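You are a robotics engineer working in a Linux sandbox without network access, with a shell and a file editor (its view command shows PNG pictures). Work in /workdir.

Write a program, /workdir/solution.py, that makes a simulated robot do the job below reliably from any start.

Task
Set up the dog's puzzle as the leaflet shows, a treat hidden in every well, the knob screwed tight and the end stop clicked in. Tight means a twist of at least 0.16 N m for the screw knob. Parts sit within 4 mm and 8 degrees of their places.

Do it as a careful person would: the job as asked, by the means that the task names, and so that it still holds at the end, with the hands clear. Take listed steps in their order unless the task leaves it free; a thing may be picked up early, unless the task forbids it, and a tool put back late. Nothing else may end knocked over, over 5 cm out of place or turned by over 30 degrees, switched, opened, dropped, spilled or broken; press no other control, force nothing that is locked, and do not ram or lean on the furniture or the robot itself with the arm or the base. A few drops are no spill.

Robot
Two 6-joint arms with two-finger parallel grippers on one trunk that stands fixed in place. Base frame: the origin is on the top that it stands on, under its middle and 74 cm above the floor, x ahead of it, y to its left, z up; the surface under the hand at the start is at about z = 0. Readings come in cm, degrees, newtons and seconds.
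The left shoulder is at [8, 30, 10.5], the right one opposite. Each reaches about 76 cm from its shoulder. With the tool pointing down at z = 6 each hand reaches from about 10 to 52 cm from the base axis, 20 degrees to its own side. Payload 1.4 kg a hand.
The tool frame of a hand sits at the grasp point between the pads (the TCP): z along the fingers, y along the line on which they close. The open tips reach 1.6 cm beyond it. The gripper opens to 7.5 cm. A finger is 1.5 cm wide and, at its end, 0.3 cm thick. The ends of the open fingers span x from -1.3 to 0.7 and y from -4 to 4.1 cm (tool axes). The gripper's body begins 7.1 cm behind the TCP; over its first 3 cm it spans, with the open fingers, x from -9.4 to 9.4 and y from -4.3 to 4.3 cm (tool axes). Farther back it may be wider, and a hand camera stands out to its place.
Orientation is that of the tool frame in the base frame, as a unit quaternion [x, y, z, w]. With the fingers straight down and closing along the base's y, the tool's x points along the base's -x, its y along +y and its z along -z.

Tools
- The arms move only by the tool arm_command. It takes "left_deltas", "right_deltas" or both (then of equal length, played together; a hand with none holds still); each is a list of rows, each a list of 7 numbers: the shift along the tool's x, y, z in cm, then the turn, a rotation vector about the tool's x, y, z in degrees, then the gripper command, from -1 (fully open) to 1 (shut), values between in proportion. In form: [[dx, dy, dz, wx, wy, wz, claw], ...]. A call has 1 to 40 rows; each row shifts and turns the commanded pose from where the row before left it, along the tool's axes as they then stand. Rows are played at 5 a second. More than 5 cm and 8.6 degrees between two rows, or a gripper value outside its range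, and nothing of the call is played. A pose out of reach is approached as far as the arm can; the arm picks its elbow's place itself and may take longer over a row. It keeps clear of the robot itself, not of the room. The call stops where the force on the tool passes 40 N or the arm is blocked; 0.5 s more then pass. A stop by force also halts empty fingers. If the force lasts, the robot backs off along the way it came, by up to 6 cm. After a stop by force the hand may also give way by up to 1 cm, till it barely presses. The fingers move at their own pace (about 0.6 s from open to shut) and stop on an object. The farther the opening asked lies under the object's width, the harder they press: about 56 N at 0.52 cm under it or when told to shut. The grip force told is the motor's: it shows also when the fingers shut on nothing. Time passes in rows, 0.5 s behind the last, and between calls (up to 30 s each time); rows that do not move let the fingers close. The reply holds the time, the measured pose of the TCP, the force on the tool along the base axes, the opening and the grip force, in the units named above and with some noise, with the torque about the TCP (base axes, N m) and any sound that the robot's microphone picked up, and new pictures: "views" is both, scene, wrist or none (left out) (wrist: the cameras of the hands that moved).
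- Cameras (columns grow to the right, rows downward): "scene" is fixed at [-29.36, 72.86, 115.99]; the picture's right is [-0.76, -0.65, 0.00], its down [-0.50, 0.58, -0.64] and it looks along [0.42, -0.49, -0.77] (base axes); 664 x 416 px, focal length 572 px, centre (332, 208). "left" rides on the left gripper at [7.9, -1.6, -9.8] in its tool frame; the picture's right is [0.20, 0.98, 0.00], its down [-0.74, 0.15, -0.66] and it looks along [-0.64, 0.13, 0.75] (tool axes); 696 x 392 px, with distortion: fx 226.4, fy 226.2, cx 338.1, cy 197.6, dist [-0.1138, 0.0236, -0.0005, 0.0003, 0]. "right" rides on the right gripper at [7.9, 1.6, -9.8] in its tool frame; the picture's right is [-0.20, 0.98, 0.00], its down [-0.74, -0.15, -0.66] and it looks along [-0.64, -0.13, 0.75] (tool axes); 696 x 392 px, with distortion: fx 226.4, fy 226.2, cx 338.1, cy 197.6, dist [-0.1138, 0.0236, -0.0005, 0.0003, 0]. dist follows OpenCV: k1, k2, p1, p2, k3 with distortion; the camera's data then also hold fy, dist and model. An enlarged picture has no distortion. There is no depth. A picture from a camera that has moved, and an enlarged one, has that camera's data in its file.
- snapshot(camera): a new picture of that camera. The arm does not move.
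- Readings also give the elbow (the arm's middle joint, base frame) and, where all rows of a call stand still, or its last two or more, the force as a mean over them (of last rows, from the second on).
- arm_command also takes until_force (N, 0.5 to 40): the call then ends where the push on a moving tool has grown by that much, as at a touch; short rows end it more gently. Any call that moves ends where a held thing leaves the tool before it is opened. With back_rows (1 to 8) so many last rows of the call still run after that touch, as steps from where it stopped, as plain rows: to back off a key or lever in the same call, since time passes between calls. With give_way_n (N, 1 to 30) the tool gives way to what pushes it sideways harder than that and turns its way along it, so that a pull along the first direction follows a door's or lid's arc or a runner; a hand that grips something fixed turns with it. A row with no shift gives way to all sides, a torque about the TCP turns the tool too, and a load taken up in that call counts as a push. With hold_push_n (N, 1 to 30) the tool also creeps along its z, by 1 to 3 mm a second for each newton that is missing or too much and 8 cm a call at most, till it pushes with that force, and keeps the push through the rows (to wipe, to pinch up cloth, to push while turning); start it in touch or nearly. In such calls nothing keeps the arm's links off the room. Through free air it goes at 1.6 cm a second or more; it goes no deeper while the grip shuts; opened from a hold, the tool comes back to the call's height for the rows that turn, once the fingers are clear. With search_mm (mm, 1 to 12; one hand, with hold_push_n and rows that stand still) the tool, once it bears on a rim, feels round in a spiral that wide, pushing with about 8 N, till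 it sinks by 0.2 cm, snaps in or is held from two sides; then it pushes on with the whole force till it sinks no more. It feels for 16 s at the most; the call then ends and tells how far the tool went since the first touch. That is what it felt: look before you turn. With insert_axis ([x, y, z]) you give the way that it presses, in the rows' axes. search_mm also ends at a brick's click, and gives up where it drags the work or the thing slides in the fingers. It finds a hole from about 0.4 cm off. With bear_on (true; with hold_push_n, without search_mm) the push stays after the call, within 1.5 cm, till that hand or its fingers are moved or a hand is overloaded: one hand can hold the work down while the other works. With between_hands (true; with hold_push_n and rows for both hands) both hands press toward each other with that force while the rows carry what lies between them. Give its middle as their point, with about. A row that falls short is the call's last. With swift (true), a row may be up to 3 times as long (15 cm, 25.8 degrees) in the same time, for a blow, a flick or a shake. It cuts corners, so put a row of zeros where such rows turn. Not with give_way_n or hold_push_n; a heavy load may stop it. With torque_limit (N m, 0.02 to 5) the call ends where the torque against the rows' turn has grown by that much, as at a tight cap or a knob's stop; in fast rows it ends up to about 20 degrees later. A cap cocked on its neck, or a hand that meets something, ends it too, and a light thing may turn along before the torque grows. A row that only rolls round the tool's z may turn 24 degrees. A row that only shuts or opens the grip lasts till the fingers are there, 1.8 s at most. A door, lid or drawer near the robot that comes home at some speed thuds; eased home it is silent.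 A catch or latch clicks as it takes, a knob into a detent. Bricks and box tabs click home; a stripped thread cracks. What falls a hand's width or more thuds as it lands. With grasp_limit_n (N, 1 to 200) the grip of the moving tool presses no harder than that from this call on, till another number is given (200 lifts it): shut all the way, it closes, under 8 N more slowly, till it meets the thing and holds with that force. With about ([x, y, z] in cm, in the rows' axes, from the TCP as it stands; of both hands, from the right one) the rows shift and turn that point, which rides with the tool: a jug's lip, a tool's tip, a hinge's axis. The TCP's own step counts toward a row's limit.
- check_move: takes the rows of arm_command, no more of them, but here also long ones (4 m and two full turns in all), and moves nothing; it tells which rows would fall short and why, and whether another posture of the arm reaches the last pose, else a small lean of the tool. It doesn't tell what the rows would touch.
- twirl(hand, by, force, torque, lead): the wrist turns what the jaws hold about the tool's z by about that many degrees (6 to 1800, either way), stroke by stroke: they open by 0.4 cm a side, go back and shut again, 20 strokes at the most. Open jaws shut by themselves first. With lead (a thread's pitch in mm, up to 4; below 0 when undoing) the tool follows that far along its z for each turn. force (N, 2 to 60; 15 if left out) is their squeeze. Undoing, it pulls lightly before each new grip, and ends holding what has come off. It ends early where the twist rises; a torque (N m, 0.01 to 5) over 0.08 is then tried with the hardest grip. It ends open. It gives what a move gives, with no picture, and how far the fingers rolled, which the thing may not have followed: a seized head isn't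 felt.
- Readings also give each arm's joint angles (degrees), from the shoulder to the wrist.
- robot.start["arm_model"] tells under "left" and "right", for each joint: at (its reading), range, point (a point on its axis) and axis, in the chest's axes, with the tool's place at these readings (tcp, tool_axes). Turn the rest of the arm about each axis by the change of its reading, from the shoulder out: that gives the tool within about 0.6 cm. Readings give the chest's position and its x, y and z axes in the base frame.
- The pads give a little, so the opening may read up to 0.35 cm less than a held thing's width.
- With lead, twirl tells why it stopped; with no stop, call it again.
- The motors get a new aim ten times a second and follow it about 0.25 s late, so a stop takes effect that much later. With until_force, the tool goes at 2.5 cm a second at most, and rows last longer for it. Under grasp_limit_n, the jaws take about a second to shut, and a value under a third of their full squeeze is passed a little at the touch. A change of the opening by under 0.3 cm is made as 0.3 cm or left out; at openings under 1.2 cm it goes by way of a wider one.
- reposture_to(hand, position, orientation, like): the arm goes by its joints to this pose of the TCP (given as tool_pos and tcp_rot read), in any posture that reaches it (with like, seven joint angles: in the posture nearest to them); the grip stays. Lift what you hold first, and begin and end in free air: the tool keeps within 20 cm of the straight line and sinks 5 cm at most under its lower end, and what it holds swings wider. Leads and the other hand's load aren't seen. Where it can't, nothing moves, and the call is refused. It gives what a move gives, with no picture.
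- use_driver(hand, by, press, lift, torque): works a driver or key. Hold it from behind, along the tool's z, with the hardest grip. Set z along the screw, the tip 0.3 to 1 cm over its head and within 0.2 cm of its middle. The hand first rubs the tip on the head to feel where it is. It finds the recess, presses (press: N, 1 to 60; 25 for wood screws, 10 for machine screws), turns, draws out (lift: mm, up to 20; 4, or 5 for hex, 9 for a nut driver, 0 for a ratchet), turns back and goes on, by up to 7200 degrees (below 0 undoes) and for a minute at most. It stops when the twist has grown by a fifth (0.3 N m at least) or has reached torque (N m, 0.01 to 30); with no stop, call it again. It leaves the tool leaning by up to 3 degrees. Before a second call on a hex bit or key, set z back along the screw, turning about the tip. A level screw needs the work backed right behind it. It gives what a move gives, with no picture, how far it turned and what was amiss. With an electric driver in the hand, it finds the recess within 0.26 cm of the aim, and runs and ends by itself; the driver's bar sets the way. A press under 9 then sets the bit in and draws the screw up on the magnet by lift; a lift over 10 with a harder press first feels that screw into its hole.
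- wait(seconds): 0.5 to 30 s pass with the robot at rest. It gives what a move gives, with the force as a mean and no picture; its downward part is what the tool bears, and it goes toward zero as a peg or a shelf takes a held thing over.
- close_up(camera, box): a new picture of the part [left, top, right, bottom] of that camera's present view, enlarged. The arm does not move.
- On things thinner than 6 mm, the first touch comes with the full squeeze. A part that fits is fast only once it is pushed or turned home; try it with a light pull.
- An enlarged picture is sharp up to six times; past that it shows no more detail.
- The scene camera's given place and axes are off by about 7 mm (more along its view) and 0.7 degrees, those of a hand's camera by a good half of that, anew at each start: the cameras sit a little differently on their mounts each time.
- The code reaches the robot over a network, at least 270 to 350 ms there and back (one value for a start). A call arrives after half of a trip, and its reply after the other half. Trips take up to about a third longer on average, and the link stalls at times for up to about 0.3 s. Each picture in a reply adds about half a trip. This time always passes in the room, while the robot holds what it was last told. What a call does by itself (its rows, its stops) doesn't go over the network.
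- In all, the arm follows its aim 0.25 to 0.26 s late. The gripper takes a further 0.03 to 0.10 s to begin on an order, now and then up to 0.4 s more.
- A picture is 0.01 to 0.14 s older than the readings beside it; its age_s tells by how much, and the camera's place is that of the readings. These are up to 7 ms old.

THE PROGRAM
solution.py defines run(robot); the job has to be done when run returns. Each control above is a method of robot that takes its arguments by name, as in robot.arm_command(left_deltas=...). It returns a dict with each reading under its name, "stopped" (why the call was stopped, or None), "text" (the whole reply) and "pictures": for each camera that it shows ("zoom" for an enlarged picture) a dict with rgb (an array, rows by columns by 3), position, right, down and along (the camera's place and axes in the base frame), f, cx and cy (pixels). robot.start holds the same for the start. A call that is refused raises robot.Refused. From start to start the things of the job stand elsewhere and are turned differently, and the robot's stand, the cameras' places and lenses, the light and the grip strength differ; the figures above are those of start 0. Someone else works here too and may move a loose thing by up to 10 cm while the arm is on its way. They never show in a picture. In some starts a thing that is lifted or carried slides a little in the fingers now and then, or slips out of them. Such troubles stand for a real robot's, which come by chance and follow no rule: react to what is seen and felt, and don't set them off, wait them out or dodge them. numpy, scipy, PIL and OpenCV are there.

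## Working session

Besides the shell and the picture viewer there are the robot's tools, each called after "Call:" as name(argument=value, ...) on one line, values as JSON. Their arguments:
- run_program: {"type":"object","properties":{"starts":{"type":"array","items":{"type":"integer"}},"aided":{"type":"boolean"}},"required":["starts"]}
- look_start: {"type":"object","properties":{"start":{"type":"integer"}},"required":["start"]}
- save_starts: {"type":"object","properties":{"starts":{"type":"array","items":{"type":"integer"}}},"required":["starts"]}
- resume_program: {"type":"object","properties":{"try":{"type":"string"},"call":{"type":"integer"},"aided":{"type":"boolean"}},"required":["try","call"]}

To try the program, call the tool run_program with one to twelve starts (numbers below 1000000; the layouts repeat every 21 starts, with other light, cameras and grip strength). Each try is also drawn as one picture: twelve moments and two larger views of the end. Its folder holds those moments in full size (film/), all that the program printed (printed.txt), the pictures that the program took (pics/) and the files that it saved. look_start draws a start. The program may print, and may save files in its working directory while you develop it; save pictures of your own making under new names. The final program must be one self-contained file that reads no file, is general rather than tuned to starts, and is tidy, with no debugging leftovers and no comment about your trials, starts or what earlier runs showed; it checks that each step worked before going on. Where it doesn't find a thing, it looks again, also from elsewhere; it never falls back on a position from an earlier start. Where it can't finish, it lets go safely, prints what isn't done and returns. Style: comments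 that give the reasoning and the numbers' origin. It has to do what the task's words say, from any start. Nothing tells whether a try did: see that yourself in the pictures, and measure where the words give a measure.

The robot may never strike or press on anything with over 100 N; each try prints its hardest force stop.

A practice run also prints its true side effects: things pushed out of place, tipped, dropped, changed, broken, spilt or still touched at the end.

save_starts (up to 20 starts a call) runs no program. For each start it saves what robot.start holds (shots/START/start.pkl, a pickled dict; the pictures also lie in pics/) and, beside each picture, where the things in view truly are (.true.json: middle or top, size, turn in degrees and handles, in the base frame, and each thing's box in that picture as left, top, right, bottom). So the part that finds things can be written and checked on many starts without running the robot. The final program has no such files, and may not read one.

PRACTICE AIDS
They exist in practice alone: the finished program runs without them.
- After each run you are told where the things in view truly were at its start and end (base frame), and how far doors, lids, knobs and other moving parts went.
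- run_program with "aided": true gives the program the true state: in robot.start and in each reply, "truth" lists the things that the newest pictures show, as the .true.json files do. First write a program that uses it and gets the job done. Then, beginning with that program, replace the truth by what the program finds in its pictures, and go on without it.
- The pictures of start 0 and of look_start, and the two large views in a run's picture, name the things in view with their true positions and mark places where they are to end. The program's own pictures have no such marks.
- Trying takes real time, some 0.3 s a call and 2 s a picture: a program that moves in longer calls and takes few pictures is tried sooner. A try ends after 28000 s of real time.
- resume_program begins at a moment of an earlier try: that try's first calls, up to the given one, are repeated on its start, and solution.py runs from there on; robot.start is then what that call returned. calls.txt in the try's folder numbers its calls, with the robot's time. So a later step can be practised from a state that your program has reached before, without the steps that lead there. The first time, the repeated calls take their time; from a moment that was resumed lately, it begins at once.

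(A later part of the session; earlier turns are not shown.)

```bash
cd /workdir && cat exp/bench1.py && grep HOP runs/012_start*/dbg.txt | cut -c1-260
```

```text
def _run(robot):
    job = Job(robot); job.begin(); w = job.world
    rng = np.random.default_rng(1)
    for gi in BENCH:
        goal = GOALS[gi]; part = goal.part; log('GOAL', goal.name)
        try:
            plan = job.fetch(goal)
            if plan.halfway is not None:
                job.set_down(plan.arm, plan.halfway); plan = job.fetch(goal)
            arm = plan.arm; turn = job.turn_for(arm, goal); entry = goal.entry @ turn
            rim = goal.rims[-1]; top = rim + 1.2
            job.go(arm, arm.solve(job.tool_for(arm, w.board @ entry, (goal.rims[0] if part is SPACER else rim) + 1.5)), rest=2)
            job.look(arm); job.check_hold(arm, entry)
            here = lambda: apply(inv(w.board), job.held_pose(arm)[:3, 3]) - entry[:3, 3] * [1, 1, 0]
            offs = [(0, y) for y in (0, .06, -.06, .12, -.12, .18, -.18, .24, -.24, 0)] if part in SLIDES.values() else \
                   [(0, 0)] + [tuple(r * rz(a + 45 * k)[:2, 0]) for k, r in enumerate((.07, .13, .19)) for a in (0, 90, 180, 270)] + [(0, 0)]
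            for n, o in enumerate(offs):
                P = w.board @ shift(*o) @ entry; errs = []
                if part is SPACER and n == 0: job.align(arm, job.tool_for(arm, P, POST_TIP + .3), .06); job.sink(arm, P, top)
                for above in (0.9, 0.65, 0.45, 0.3, 0.15):
                    job.follow(arm, arm.line(job.tool_for(arm, P, rim + above)), rest=1 + 2 * (n % 2))
                    errs.append((here() - [*o, rim + above]).round(2))
                at = here()
                job.follow(arm, arm.line(job.tool_for(arm, P, rim - 0.35), 0.17), free=False); z1 = here(); f1 = _force(arm)
                job.follow(arm, arm.line(job.tool_for(arm, P, rim - 0.9), 0.2), free=False); z2 = here()
                log('HOP want', np.round(o, 2), 'at', at[:2], 'z1', z1 - [0, 0, rim], 'z2', z2 - [0, 0, rim], 'F', f1, _force(arm), 'ERR', *errs)
                job.follow(arm, arm.line(job.tool_for(arm, P, top), 0.5), free=False, rest=2)
                if n % 5 == 4: job.check_hold(arm, entry)
            job.recover()
        except Setback:
            job.recover()
BENCH = [8, 11, 13, 14, 17]
runs/012_start1/dbg.txt:[55 175] HOP want [0 0] at [-0.05  0.06] z1 [ 0.02  0.01 -0.22] z2 [-0.    0.07 -0.66] F [2. 6. 3.] [2. 5. 4.] ERR [0.04 0.03 0.02] [-0.08  0.07  0.2 ] [ 0.08  0.   -0.14] [-0.07  0.16  0.04] [-0.05  0.06  0.09]
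runs/012_start1/dbg.txt:[63 189] HOP want [0.07 0.  ] at [ 0.03 -0.03] z1 [ 0.07  0.04 -0.5 ] z2 [ 0.06  0.05 -0.64] F [3. 6. 1.] [4. 8. 4.] ERR [-0.07 -0.04  0.44] [ 0.01 -0.01  0.29] [ 0.19 -0.05 -0.24] [ 0.1   0.   -0.33] [-0.04 -0.03  0.15]
runs/012_start1/dbg.txt:[71 200] HOP want [0.   0.07] at [0.11 0.06] z1 [ 0.13  0.09 -0.39] z2 [ 0.11  0.09 -0.65] F [3. 6. 1.] [3. 8. 4.] ERR [-0.11  0.04  0.36] [-0.02  0.05 -0.07] [-0.07  0.04 -0.02] [-0.05  0.05  0.1 ] [ 0.11 -0.01 -0.45]
runs/012_start1/dbg.txt:[79 213] HOP want [-0.07  0.  ] at [-0.17  0.08] z1 [-0.16  0.05 -0.12] z2 [-0.2   0.07 -0.12] F [ 0. -1.  1.] [4. 7. 5.] ERR [-0.02  0.1   0.25] [ 0.05 -0.01  0.3 ] [ 0.08 -0.03 -0.06] [-0.08  0.01 -0.01] [-0.1   0.08 -0.21]
runs/012_start1/dbg.txt:[87 225] HOP want [-0.   -0.07] at [-0.01 -0.07] z1 [ 0.07 -0.01 -0.65] z2 [ 0.06 -0.02 -0.65] F [1. 4. 1.] [3. 7. 4.] ERR [0.11 0.02 0.23] [ 0.2  -0.1  -0.41] [-0.13  0.03  0.14] [ 0.14 -0.03 -0.09] [-0.01  0.   -0.08]
runs/012_start1/dbg.txt:[96 238] HOP want [0.09 0.09] at [0.11 0.01] z1 [ 0.08  0.07 -0.65] z2 [ 0.09  0.08 -0.67] F [2. 6. 2.] [2. 6. 2.] ERR [-0.12 -0.12  0.08] [-0.11 -0.1   0.03] [-0.01 -0.02 -0.08] [-0.05 -0.04  0.07] [ 0.02 -0.08 -0.03]
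runs/012_start1/dbg.txt:[104 250] HOP want [-0.09  0.09] at [-0.23  0.29] z1 [-0.19  0.18 -0.12] z2 [-0.21  0.15 -0.18] F [0. 1. 1.] [2. 4. 6.] ERR [0.09 0.05 0.21] [0.13 0.03 0.2 ] [ 0.17  0.05 -0.14] [-0.14  0.15 -0.05] [-0.14  0.2   0.14]
runs/012_start1/dbg.txt:[112 264] HOP want [-0.09 -0.09] at [-0.21 -0.13] z1 [-0.21 -0.14 -0.05] z2 [-0.21 -0.14 -0.09] F [3. 7. 3.] [2. 5. 6.] ERR [ 0.2   0.04 -0.25] [ 0.18  0.02 -0.05] [ 0.11 -0.02 -0.34] [ 0.1  -0.03 -0.19] [-0.12 -0.04 -0.12]
runs/012_start1/dbg.txt:[120 276] HOP want [ 0.09 -0.09] at [ 0.25 -0.18] z1 [ 0.14 -0.1  -0.03] z2 [ 0.1  -0.14 -0.06] F [3. 6. 4.] [3. 7. 5.] ERR [-0.17 -0.11  0.12] [ 0.09 -0.19 -0.34] [-0.32  0.04  0.29] [ 0.16 -0.08 -0.15] [ 0.16 -0.09 -0.  ]
runs/012_start1/dbg.txt:[128 289] HOP want [0.   0.19] at [-0.02  0.3 ] z1 [-0.06  0.27 -0.  ] z2 [-0.04  0.25 -0.1 ] F [3. 7. 4.] [3. 5. 5.] ERR [-0.36 -0.08  0.72] [-0.09 -0.26  0.09] [ 0.13 -0.26 -0.26] [ 0.01 -0.03 -0.04] [-0.02  0.11 -0.05]
runs/012_start1/dbg.txt:[137 301] HOP want [-0.19  0.  ] at [-0.08  0.01] z1 [-0.11  0.08 -0.37] z2 [-0.11  0.06 -0.62] F [3. 6. 1.] [4. 6. 2.] ERR [-0.05  0.36  0.34] [ 0.17  0.24 -0.28] [ 0.21  0.21 -0.23] [ 0.12  0.02 -0.43] [ 0.11  0.01 -0.25]
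runs/012_start1/dbg.txt:[145 315] HOP want [-0.   -0.19] at [-0.04 -0.24] z1 [-0.08 -0.22 -0.09] z2 [-0.12 -0.22 -0.11] F [-1. -2.  0.] [2. 7. 6.] ERR [-0.08 -0.09 -0.02] [-0.1  -0.11 -0.08] [-0.   -0.11 -0.02] [-0.01 -0.03  0.03] [-0.04 -0.05  0.14]
runs/012_start1/dbg.txt:[153 326] HOP want [ 0.19 -0.  ] at [0.12 0.02] z1 [ 0.03  0.08 -0.55] z2 [ 0.06  0.09 -0.65] F [3. 6. 2.] [2. 6. 4.] ERR [-0.08 -0.16  0.31] [-0.07 -0.09  0.47] [-0.01  0.01  0.22] [-0.05  0.05 -0.02] [-0.07  0.02 -0.01]
runs/012_start1/dbg.txt:[161 340] HOP want [0 0] at [-0.11  0.04] z1 [-0.05  0.04 -0.43] z2 [-0.14  0.04 -0.68] F [2. 4. 1.] [3. 5. 2.] ERR [0.07 0.04 0.19] [ 0.13  0.01 -0.14] [ 0.15 -0.01 -0.09] [ 0.06 -0.01 -0.05] [-0.11  0.04  0.12]
runs/012_start1/dbg.txt:[189 395] HOP want [0 0] at [-0.02  0.  ] z1 [ 0.12  0.06 -0.25] z2 [ 0.17  0.04 -0.82] F [-0. -1.  1.] [-0. -1.  1.] ERR [-0.15 -0.03  0.08] [-0.06  0.01  0.14] [-0.01  0.01  0.17] [-0.04 -0.06 -0.16] [-0.02  0.   -0.09]
runs/012_start1/dbg.txt:[197 409] HOP want [0.   0.06] at [0.05 0.06] z1 [ 0.03  0.06 -0.16] z2 [-0.01  0.01 -0.7 ] F [-2. -1.  2.] [-0. -1.  4.] ERR [0.19 0.03 0.05] [ 0.09 -0.04  0.08] [ 0.01 -0.12 -0.02] [ 0.02 -0.01 -0.  ] [0.05 0.   0.04]
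runs/012_start1/dbg.txt:[205 421] HOP want [ 0.   -0.06] at [ 0.05 -0.05] z1 [ 0.09 -0.06 -0.34] z2 [ 0.13 -0.07 -0.84] F [ 1. -0.  2.] [-1.  0.  0.] ERR [ 0.04  0.14 -0.  ] [-0.15  0.   -0.04] [-0.15  0.03  0.13] [0.15 0.08 0.17] [ 0.05  0.01 -0.  ]
runs/012_start1/dbg.txt:[213 435] HOP want [0.   0.12] at [-0.03  0.1 ] z1 [-0.04  0.11 -0.12] z2 [-0.05  0.05 -0.84] F [0. 0. 3.] [-3.  3.  0.] ERR [ 0.2  -0.06  0.09] [-0.17 -0.03 -0.08] [-0.06 -0.02 -0.  ] [ 0.03  0.04 -0.09] [-0.03 -0.02  0.01]
runs/012_start1/dbg.txt:[221 447] HOP want [ 0.   -0.12] at [-0.05 -0.15] z1 [-0.   -0.1  -0.05] z2 [-0.01 -0.07 -0.08] F [1. 0. 3.] [ 1. -2.  6.] ERR [ 0.02  0.17 -0.08] [-0.1   0.08 -0.01] [-0.    0.04  0.11] [ 0.06 -0.   -0.02] [-0.05 -0.03 -0.08]
runs/012_start1/dbg.txt:[230 462] HOP want [0.   0.18] at [-0.06  0.23] z1 [0.02 0.26 0.02] z2 [ 0.03  0.21 -0.13] F [ 1. -1.  5.] [ 2. -2.  7.] ERR [0.18 0.04 0.24] [-0.13  0.1  -0.07] [-0.09  0.1   0.02] [-0.12  0.06  0.02] [-0.06  0.05  0.02]
runs/012_start1/dbg.txt:[238 474] HOP want [ 0.   -0.18] at [ 0.24 -0.18] z1 [ 0.21 -0.17 -0.04] z2 [ 0.25 -0.15 -0.22] F [ 2. -3.  6.] [ 1. -3.  9.] ERR [ 0.07 -0.03  0.18] [-0.1  -0.07  0.03] [-0.03 -0.1   0.08] [ 0.14 -0.02  0.01] [ 0.24 -0.    0.17]
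runs/012_start1/dbg.txt:[246 487] HOP want [0.   0.24] at [-0.03  0.26] z1 [-0.13  0.14 -0.36] z2 [-0.09  0.18 -0.82] F [1. 0. 2.] [1. 0. 3.] ERR [-0.05 -0.1  -0.17] [ 0.01 -0.07 -0.08] [-0.04 -0.04  0.02] [ 0.01  0.01 -0.02] [-0.03  0.02  0.04]
runs/012_start1/dbg.txt:[254 499] HOP want [ 0.   -0.24] at [ 0.05 -0.17] z1 [ 0.1  -0.17 -0.1 ] z2 [ 0.12 -0.17 -0.13] F [ 3. -0.  2.] [ 2. -2.  7.] ERR [ 0.02  0.06 -0.23] [-0.13 -0.01 -0.01] [-0.05  0.03 -0.07] [-0.05  0.02  0.08] [0.05 0.07 0.09]
runs/012_start1/dbg.txt:[262 512] HOP want [0 0] at [ 0.   -0.02] z1 [ 0.01  0.04 -0.31] z2 [ 0.06  0.05 -0.71] F [-1. -0.  1.] [-0. -1.  2.] ERR [ 0.1  -0.14  0.11] [-0.01 -0.18  0.02] [ 0.03 -0.09  0.07] [ 0.   -0.02 -0.16] [ 0.   -0.02 -0.01]
runs/012_start1/dbg.txt:[298 578] HOP want [0 0] at [ 0.03 -0.12] z1 [ 0.04  0.02 -0.36] z2 [ 0.02  0.06 -0.93] F [0. 1. 1.] [ 1. -0.  1.] ERR [-0.06 -0.    0.02] [-0.08  0.01  0.02] [-0.04  0.06  0.02] [-0.05  0.09  0.06] [ 0.03 -0.12 -0.02]
runs/012_start1/dbg.txt:[306 592] HOP want [0.07 0.  ] at [ 0.07 -0.04] z1 [ 0.05  0.05 -0.13] z2 [ 0.05  0.07 -1.01] F [ 2. -0.  4.] [ 2. -1.  1.] ERR [0.02 0.06 0.08] [ 0.07 -0.04 -0.06] [ 0.05 -0.05 -0.08] [ 0.05 -0.06  0.06] [ 0.   -0.04 -0.01]
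runs/012_start1/dbg.txt:[314 604] HOP want [0.   0.07] at [-0.02  0.07] z1 [ 0.02  0.07 -0.16] z2 [-0.04 -0.   -0.96] F [-0. -0.  2.] [ 0. -1.  2.] ERR [-0.02  0.2   0.12] [ 0.   -0.07 -0.08] [ 0.   -0.06 -0.06] [-0.03 -0.02 -0.01] [-0.02 -0.   -0.  ]
runs/012_start1/dbg.txt:[322 618] HOP want [-0.07  0.  ] at [-0.08 -0.02] z1 [-0.09 -0.   -0.38] z2 [-0.05  0.01 -0.89] F [1. 0. 2.] [-0. -0.  1.] ERR [-0.02  0.19  0.04] [ 0.04 -0.06  0.08] [-0.08  0.02  0.04] [-0.08 -0.07 -0.04] [-0.01 -0.02 -0.04]
runs/012_start1/dbg.txt:[330 629] HOP want [-0.   -0.07] at [ 0.01 -0.09] z1 [-0.02 -0.05 -0.36] z2 [ 0.05 -0.06 -0.74] F [ 1. -1.  2.] [2. 1. 1.] ERR [-0.01  0.09  0.05] [ 0.01 -0.02 -0.02] [ 0.03  0.03 -0.08] [-0.   -0.03 -0.06] [ 0.01 -0.02  0.05]
runs/012_start1/dbg.txt:[339 644] HOP want [0.09 0.09] at [0.25 0.01] z1 [ 0.22  0.05 -0.02] z2 [ 0.09  0.01 -0.88] F [1. 0. 5.] [-0.  1.  1.] ERR [-0.18  0.01  0.05] [-0.04 -0.07 -0.04] [-0.04  0.01  0.08] [-0.01 -0.01  0.03] [ 0.15 -0.08 -0.05]
runs/012_start1/dbg.txt:[347 656] HOP want [-0.09  0.09] at [-0.08  0.03] z1 [ 0.02 -0.01 -0.31] z2 [ 0.   -0.03 -0.85] F [1. 1. 1.] [-0. -1.  2.] ERR [0.01 0.12 0.15] [-0.08  0.01  0.02] [-0.02 -0.01 -0.03] [-0.03 -0.02 -0.01] [ 0.01 -0.06 -0.04]
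runs/012_start1/dbg.txt:[355 670] HOP want [-0.09 -0.09] at [-0.06  0.  ] z1 [-0.04 -0.01 -0.26] z2 [-0.04 -0.05 -0.85] F [-0. -0.  2.] [1. 1. 2.] ERR [0.07 0.06 0.06] [ 0.02 -0.07  0.07] [ 0.06 -0.13 -0.04] [ 0.04 -0.01  0.01] [0.04 0.1  0.  ]
runs/012_start1/dbg.txt:[363 682] HOP want [ 0.09 -0.09] at [0.07 0.  ] z1 [ 0.09  0.01 -0.28] z2 [ 0.07  0.01 -0.81] F [2. 1. 2.] [1. 2. 1.] ERR [-0.01  0.   -0.03] [-0.02 -0.04 -0.07] [ 0.01 -0.1  -0.05] [-0.02 -0.08  0.01] [-0.02  0.1   0.12]
runs/012_start1/dbg.txt:[371 696] HOP want [0.   0.19] at [-0.   0.2] z1 [-0.03  0.24  0.1 ] z2 [-0.02  0.29  0.04] F [-1. -1.  5.] [ 2.  1. 10.] ERR [0.12 0.06 0.03] [ 0.08 -0.06 -0.32] [ 0.11 -0.05 -0.08] [-0.    0.04 -0.01] [-0.    0.01  0.09]
runs/012_start1/dbg.txt:[380 708] HOP want [-0.19  0.  ] at [-0.22 -0.06] z1 [-0.03  0.04 -0.41] z2 [-0.08  0.03 -0.95] F [1. 0. 0.] [ 1. -0.  1.] ERR [-0.04  0.06  0.11] [-0.01 -0.09  0.08] [-0.04  0.02  0.13] [-0.03 -0.03 -0.01] [-0.03 -0.06 -0.02]
runs/012_start1/dbg.txt:[388 722] HOP want [-0.   -0.19] at [ 0.08 -0.22] z1 [ 0.05 -0.04 -0.25] z2 [ 0.02 -0.03 -0.89] F [ 1. -0.  2.] [ 0. -2.  1.] ERR [-0.02 -0.07 -0.04] [-0.06  0.17 -0.06] [-0.11  0.09 -0.02] [-0.02  0.06  0.12] [ 0.08 -0.03  0.04]
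runs/012_start1/dbg.txt:[396 735] HOP want [ 0.19 -0.  ] at [ 0.2  -0.04] z1 [ 0.19  0.08 -0.1 ] z2 [ 0.14  0.04 -0.19] F [3. 0. 6.] [3. 1. 9.] ERR [-0.18 -0.01  0.06] [-0.1  -0.17 -0.1 ] [ 0.02 -0.08  0.03] [0.01 0.05 0.01] [ 0.01 -0.04  0.05]
runs/012_start1/dbg.txt:[404 748] HOP want [0 0] at [-0.05  0.03] z1 [-0.04  0.01 -0.25] z2 [-0.04  0.01 -0.88] F [-0.  0.  2.] [-1. -0.  1.] ERR [ 0.12  0.09 -0.01] [0.11 0.   0.04] [-0.02 -0.06 -0.03] [-0.01  0.05 -0.01] [-0.05  0.03  0.02]
runs/012_start3/dbg.txt:[55 178] HOP want [0 0] at [-0.02 -0.03] z1 [ 0.04 -0.01 -0.28] z2 [-0.02  0.05 -0.57] F [ 0. -1.  2.] [1. 0. 5.] ERR [ 0.14 -0.01  0.02] [0.1  0.08 0.09] [-0.07 -0.02  0.07] [-0.08  0.04  0.11] [-0.02 -0.03  0.02]
runs/012_start3/dbg.txt:[63 192] HOP want [0.07 0.  ] at [ 0.05 -0.06] z1 [-0.    0.03 -0.33] z2 [ 0.02  0.1  -0.56] F [0. 2. 2.] [2. 3. 5.] ERR [-0.05  0.   -0.14] [-0.   -0.11 -0.07] [-0.01 -0.05  0.09] [-0.05  0.04  0.2 ] [-0.02 -0.06 -0.14]
runs/012_start3/dbg.txt:[71 204] HOP want [0.   0.07] at [-0.01  0.09] z1 [-0.02  0.1  -0.23] z2 [ 0.    0.12 -0.59] F [0. 0. 2.] [1. 0. 5.] ERR [-0.01  0.08 -0.08] [ 0.03  0.   -0.02] [ 0.02 -0.01  0.07] [ 0.03 -0.01  0.02] [-0.01  0.02 -0.  ]
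runs/012_start3/dbg.txt:[79 218] HOP want [-0.07  0.  ] at [-0.14  0.04] z1 [-0.02 -0.02 -0.38] z2 [-0.04  0.05 -0.59] F [ 1. -0.  2.] [ 1. -0.  5.] ERR [ 0.04  0.16 -0.01] [ 0.09 -0.05  0.01] [ 0.1  -0.   -0.12] [0.02 0.03 0.04] [-0.07  0.04  0.15]
runs/012_start3/dbg.txt:[87 230] HOP want [-0.   -0.07] at [ 0.01 -0.01] z1 [-0.   -0.   -0.33] z2 [-0.04  0.01 -0.57] F [4. 1. 2.] [3. 2. 6.] ERR [-0.01  0.07 -0.03] [-0.03  0.04  0.07] [ 0.   -0.01  0.09] [ 0.02 -0.06 -0.01] [0.01 0.06 0.05]
runs/012_start3/dbg.txt:[96 245] HOP want [0.09 0.09] at [-0.01  0.07] z1 [-0.01  0.15 -0.11] z2 [-0.    0.15 -0.13] F [0. 2. 4.] [3. 2. 7.] ERR [-0.08 -0.14 -0.11] [-0.09 -0.08 -0.05] [-0.01 -0.08 -0.15] [ 0.01 -0.04  0.  ] [-0.1  -0.02  0.12]
runs/012_start3/dbg.txt:[104 258] HOP want [-0.09  0.09] at [-0.04 -0.  ] z1 [-0.1   0.13 -0.1 ] z2 [-0.1   0.13 -0.13] F [-0. -2.  2.] [ 2. -1.  8.] ERR [ 0.12  0.09 -0.01] [0.08 0.11 0.14] [0.06 0.03 0.04] [ 0.05 -0.04  0.05] [ 0.05 -0.1  -0.08]
runs/012_start3/dbg.txt:[112 271] HOP want [-0.09 -0.09] at [-0.05 -0.21] z1 [-0.06 -0.13 -0.1 ] z2 [-0.05 -0.13 -0.15] F [ 0. -0.  4.] [ 1. -0.  7.] ERR [-0.01  0.08 -0.03] [-0.04  0.03  0.12] [-0.01 -0.    0.02] [-0.07 -0.04  0.09] [ 0.04 -0.11 -0.16]
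runs/012_start3/dbg.txt:[120 283] HOP want [ 0.09 -0.09] at [ 0.1  -0.09] z1 [ 0.09 -0.1  -0.15] z2 [ 0.06 -0.14 -0.2 ] F [0. 0. 3.] [3. 2. 8.] ERR [-0.21  0.01 -0.05] [-0.07  0.    0.11] [-0.02 -0.04  0.  ] [ 0.   -0.07  0.09] [ 0.01  0.   -0.01]
runs/012_start3/dbg.txt:[128 297] HOP want [0.   0.19] at [-0.02  0.2 ] z1 [ 0.01  0.23 -0.08] z2 [-0.    0.23 -0.12] F [ 1. -0.  4.] [1. 1. 7.] ERR [-0.03 -0.04 -0.01] [-0.01  0.04  0.04] [-0.04  0.04  0.06] [ 0.08 -0.05 -0.11] [-0.02  0.01  0.01]
runs/012_start3/dbg.txt:[137 310] HOP want [-0.19  0.  ] at [-0.13 -0.05] z1 [-0.16  0.01 -0.14] z2 [-0.13  0.   -0.64] F [ 0. -0.  3.] [ 0. -0.  4.] ERR [ 0.17  0.09 -0.06] [0.06 0.16 0.06] [-0.    0.05 -0.  ] [-0.02  0.01  0.09] [ 0.06 -0.05 -0.11]
runs/012_start3/dbg.txt:[145 324] HOP want [-0.   -0.19] at [-0.1  -0.27] z1 [-0.08 -0.19 -0.1 ] z2 [-0.1  -0.17 -0.12] F [-2. -0.  2.] [0. 0. 7.] ERR [ 0.03 -0.05 -0.14] [ 0.03 -0.13 -0.07] [-0.18 -0.05  0.08] [-0.12 -0.03  0.12] [-0.1  -0.08 -0.03]
runs/012_start3/dbg.txt:[153 337] HOP want [ 0.19 -0.  ] at [0.2  0.07] z1 [ 0.19  0.04 -0.01] z2 [ 0.16  0.03 -0.11] F [4. 1. 4.] [4. 2. 8.] ERR [-0.2   0.05  0.1 ] [-0.    0.02 -0.02] [ 0.1  -0.07 -0.08] [0.08 0.02 0.07] [0.01 0.07 0.05]
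runs/012_start3/dbg.txt:[161 350] HOP want [0 0] at [-0.03  0.06] z1 [-0.01  0.   -0.31] z2 [-0.05  0.04 -0.62] F [ 0. -1.  1.] [2. 1. 5.] ERR [ 0.08  0.02 -0.02] [0.06 0.12 0.08] [ 0.09 -0.07 -0.02] [0.01 0.03 0.03] [-0.03  0.06  0.03]
runs/012_start3/dbg.txt:[189 402] HOP want [0 0] at [ 0.02 -0.02] z1 [-0.04  0.05 -0.2 ] z2 [-0.04  0.06 -0.84] F [2. 0. 1.] [-0. -1.  2.] ERR [ 0.02 -0.01 -0.03] [0.02 0.06 0.13] [ 0.03 -0.06  0.  ] [0.02 0.06 0.01] [ 0.02 -0.02 -0.05]
runs/012_start3/dbg.txt:[197 416] HOP want [0.   0.06] at [-0.    0.02] z1 [-0.    0.13 -0.39] z2 [ 0.02  0.13 -0.84] F [-1.  1.  2.] [1. 0. 2.] ERR [-0.    0.04  0.07] [-0.02  0.    0.  ] [-0.03  0.02 -0.01] [-0.03 -0.04 -0.04] [-0.   -0.04  0.05]
runs/012_start3/dbg.txt:[205 428] HOP want [ 0.   -0.06] at [ 0.01 -0.03] z1 [ 0.   -0.1   0.02] z2 [ 0.   -0.09 -0.09] F [2. 0. 6.] [ 1. -0. 12.] ERR [-0.02  0.26  0.19] [ 0.02 -0.12 -0.1 ] [-0.    0.08  0.07] [-0.01 -0.05 -0.05] [0.01 0.03 0.02]
runs/012_start3/dbg.txt:[213 442] HOP want [0.   0.12] at [-0.01  0.15] z1 [ 0.02  0.13 -0.36] z2 [ 0.04  0.07 -0.8 ] F [ 2. -1.  1.] [ 0. -1.  4.] ERR [-0.01  0.08  0.11] [-0.01 -0.04 -0.11] [-0.05 -0.    0.02] [ 0.03 -0.09 -0.08] [-0.01  0.03 -0.02]
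runs/012_start3/dbg.txt:[221 454] HOP want [ 0.   -0.12] at [ 0.   -0.26] z1 [ 0.01 -0.26  0.01] z2 [-0.02 -0.27 -0.06] F [ 2. -0.  4.] [-0. -1. 11.] ERR [0.01 0.11 0.11] [ 0.   -0.13 -0.11] [ 0.02  0.04 -0.05] [ 0.04 -0.02  0.1 ] [ 0.   -0.14 -0.15]
runs/012_start3/dbg.txt:[230 469] HOP want [0.   0.18] at [-0.02  0.27] z1 [-0.01  0.16 -0.41] z2 [-0.02  0.18 -0.91] F [-1.  1.  2.] [-1. -1.  2.] ERR [-0.02  0.03 -0.04] [0.   0.08 0.18] [ 0.02 -0.01  0.11] [ 0.01 -0.06 -0.02] [-0.02  0.09  0.  ]
runs/012_start3/dbg.txt:[238 481] HOP want [ 0.   -0.18] at [-0.02 -0.19] z1 [-0.   -0.15 -0.11] z2 [-0.   -0.16 -0.14] F [-1.  1.  4.] [-0.  0. 10.] ERR [-0.01  0.04  0.06] [-0.04 -0.11 -0.09] [-0.02 -0.09  0.06] [-0.01  0.01 -0.09] [-0.02 -0.01 -0.  ]
runs/012_start3/dbg.txt:[246 495] HOP want [0.   0.24] at [0.01 0.18] z1 [ 0.05  0.21 -0.09] z2 [ 0.03  0.17 -0.87] F [-0. -2.  4.] [-1. -1.  2.] ERR [ 0.08 -0.09 -0.05] [0.   0.16 0.04] [0.05 0.03 0.02] [-0.01  0.03  0.06] [ 0.01 -0.06 -0.07]
runs/012_start3/dbg.txt:[254 508] HOP want [ 0.   -0.24] at [ 0.   -0.22] z1 [ 0.01 -0.29 -0.08] z2 [-0.01 -0.3  -0.13] F [0. 1. 4.] [ 2.  0. 10.] ERR [ 0.02 -0.05  0.06] [-0.01  0.01 -0.02] [0.01 0.01 0.06] [ 0.01 -0.03  0.04] [ 0.    0.02 -0.06]
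runs/012_start3/dbg.txt:[262 521] HOP want [0 0] at [ 0.04 -0.05] z1 [ 0.03 -0.06 -0.12] z2 [ 0.   -0.06 -0.15] F [-0. -1.  6.] [ 0. -0. 11.] ERR [-0.01  0.11  0.1 ] [ 0.02 -0.04 -0.03] [-0.03  0.01  0.  ] [ 0.09 -0.01  0.07] [ 0.04 -0.05 -0.05]
runs/012_start3/dbg.txt:[307 605] HOP want [0 0] at [-0.11  0.06] z1 [-0.1   0.04 -0.11] z2 [-0.11  0.08 -0.17] F [-1. -2.  2.] [2. 3. 6.] ERR [0.05 0.06 0.03] [0.02 0.06 0.24] [-0.02 -0.13 -0.17] [-0.06 -0.14  0.08] [-0.11  0.06  0.08]
runs/012_start3/dbg.txt:[315 619] HOP want [0.07 0.  ] at [0.12 0.07] z1 [ 0.03  0.07 -0.39] z2 [ 0.03  0.05 -0.86] F [1. 2. 1.] [ 2. -1.  2.] ERR [-0.1  -0.02 -0.04] [-0.06 -0.04 -0.02] [-0.02 -0.05  0.03] [ 0.11 -0.02 -0.04] [ 0.05  0.07 -0.05]
runs/012_start3/dbg.txt:[323 631] HOP want [0.   0.07] at [0.05 0.03] z1 [-0.03  0.05 -0.3 ] z2 [-0.04  0.09 -0.86] F [ 0. -0.  1.] [ 0. -0.  2.] ERR [ 0.04 -0.08  0.07] [-0.07  0.18  0.14] [-0.02  0.05  0.06] [ 0.07 -0.07  0.06] [ 0.05 -0.04 -0.  ]
runs/012_start3/dbg.txt:[331 646] HOP want [-0.07  0.  ] at [-0.09 -0.02] z1 [-0.12  0.06 -0.05] z2 [-0.08  0.08 -0.7 ] F [3. 2. 2.] [2. 1. 2.] ERR [ 0.05  0.13 -0.17] [ 0.08  0.02 -0.08] [ 0.08  0.03 -0.02] [ 0.07  0.03 -0.1 ] [-0.02 -0.02  0.02]
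runs/012_start3/dbg.txt:[339 658] HOP want [-0.   -0.07] at [-0.02 -0.07] z1 [-0.07 -0.05 -0.02] z2 [-0.08 -0.06 -0.05] F [2. 1. 5.] [4. 3. 9.] ERR [-0.01 -0.06 -0.04] [-0.05 -0.    0.17] [-0.05  0.04  0.14] [-0.   -0.01 -0.04] [-0.02  0.    0.07]
runs/012_start3/dbg.txt:[348 673] HOP want [0.09 0.09] at [0.16 0.06] z1 [ 0.08  0.09 -0.4 ] z2 [ 0.06  0.09 -0.84] F [2. 2. 1.] [0. 1. 2.] ERR [-0.18  0.04  0.04] [-0.11 -0.06 -0.09] [-0.07 -0.01 -0.  ] [ 0.02 -0.1  -0.05] [ 0.07 -0.04 -0.06]
runs/012_start3/dbg.txt:[356 685] HOP want [-0.09  0.09] at [-0.07  0.11] z1 [-0.12  0.06 -0.32] z2 [-0.12  0.07 -0.79] F [ 0. -1.  1.] [ 1. -1.  2.] ERR [0.19 0.   0.21] [0.05 0.16 0.14] [ 0.12  0.08 -0.04] [0.02 0.08 0.06] [ 0.02  0.01 -0.09]
runs/012_start3/dbg.txt:[364 699] HOP want [-0.09 -0.09] at [-0.13 -0.1 ] z1 [-0.17 -0.04 -0.09] z2 [-0.18 -0.06 -0.11] F [2. 2. 5.] [3. 4. 8.] ERR [ 0.01 -0.01 -0.09] [ 0.08 -0.11 -0.16] [ 0.01 -0.06 -0.04] [ 0.03 -0.03  0.  ] [-0.04 -0.    0.09]
runs/012_start3/dbg.txt:[372 711] HOP want [ 0.09 -0.09] at [ 0.08 -0.08] z1 [ 0.03 -0.01 -0.14] z2 [-0.01  0.02 -0.66] F [0. 0. 1.] [-1.  1.  1.] ERR [-0.26  0.02  0.17] [-0.03 -0.09  0.02] [ 0.02 -0.12 -0.11] [ 0.06 -0.01  0.03] [-0.01  0.02  0.02]
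runs/012_start3/dbg.txt:[380 725] HOP want [0.   0.19] at [0.09 0.12] z1 [ 0.05  0.21 -0.3 ] z2 [ 0.01  0.22 -0.68] F [-1. -1.  1.] [-1.  0.  1.] ERR [-0.09  0.07  0.12] [0.   0.06 0.21] [ 0.03 -0.03  0.05] [ 0.03  0.   -0.04] [ 0.09 -0.07 -0.23]
runs/012_start3/dbg.txt:[389 738] HOP want [-0.19  0.  ] at [-0.24  0.04] z1 [-0.31  0.07 -0.07] z2 [-0.33  0.09 -0.1 ] F [3. 2. 4.] [4. 3. 9.] ERR [ 0.35 -0.08  0.05] [0.08 0.01 0.14] [-0.1   0.04  0.04] [ 0.04 -0.03 -0.1 ] [-0.05  0.04  0.  ]
runs/012_start3/dbg.txt:[397 752] HOP want [-0.   -0.19] at [-0.04 -0.21] z1 [-0.06 -0.14 -0.08] z2 [-0.08 -0.11 -0.1 ] F [-0. -0.  3.] [4. 3. 7.] ERR [ 0.01 -0.07 -0.19] [ 0.   -0.11  0.01] [-0.04 -0.04  0.13] [ 0.02 -0.01 -0.13] [-0.04 -0.02  0.  ]
runs/012_start3/dbg.txt:[405 764] HOP want [ 0.19 -0.  ] at [0.19 0.01] z1 [ 0.1   0.12 -0.19] z2 [ 0.07  0.08 -0.87] F [-1.  1.  2.] [-0. -0.  1.] ERR [-0.17 -0.05  0.13] [-0.07 -0.08  0.14] [-0.08  0.02  0.14] [-0.01 -0.05 -0.02] [-0.    0.01  0.07]
runs/012_start3/dbg.txt:[413 778] HOP want [0 0] at [ 0.05 -0.07] z1 [-0.09  0.08 -0.17] z2 [-0.11  0.1  -0.78] F [1. 0. 2.] [ 1. -0.  2.] ERR [ 0.21  0.14 -0.11] [0.12 0.11 0.04] [0.07 0.03 0.08] [0.03 0.08 0.  ] [ 0.05 -0.07 -0.14]
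```

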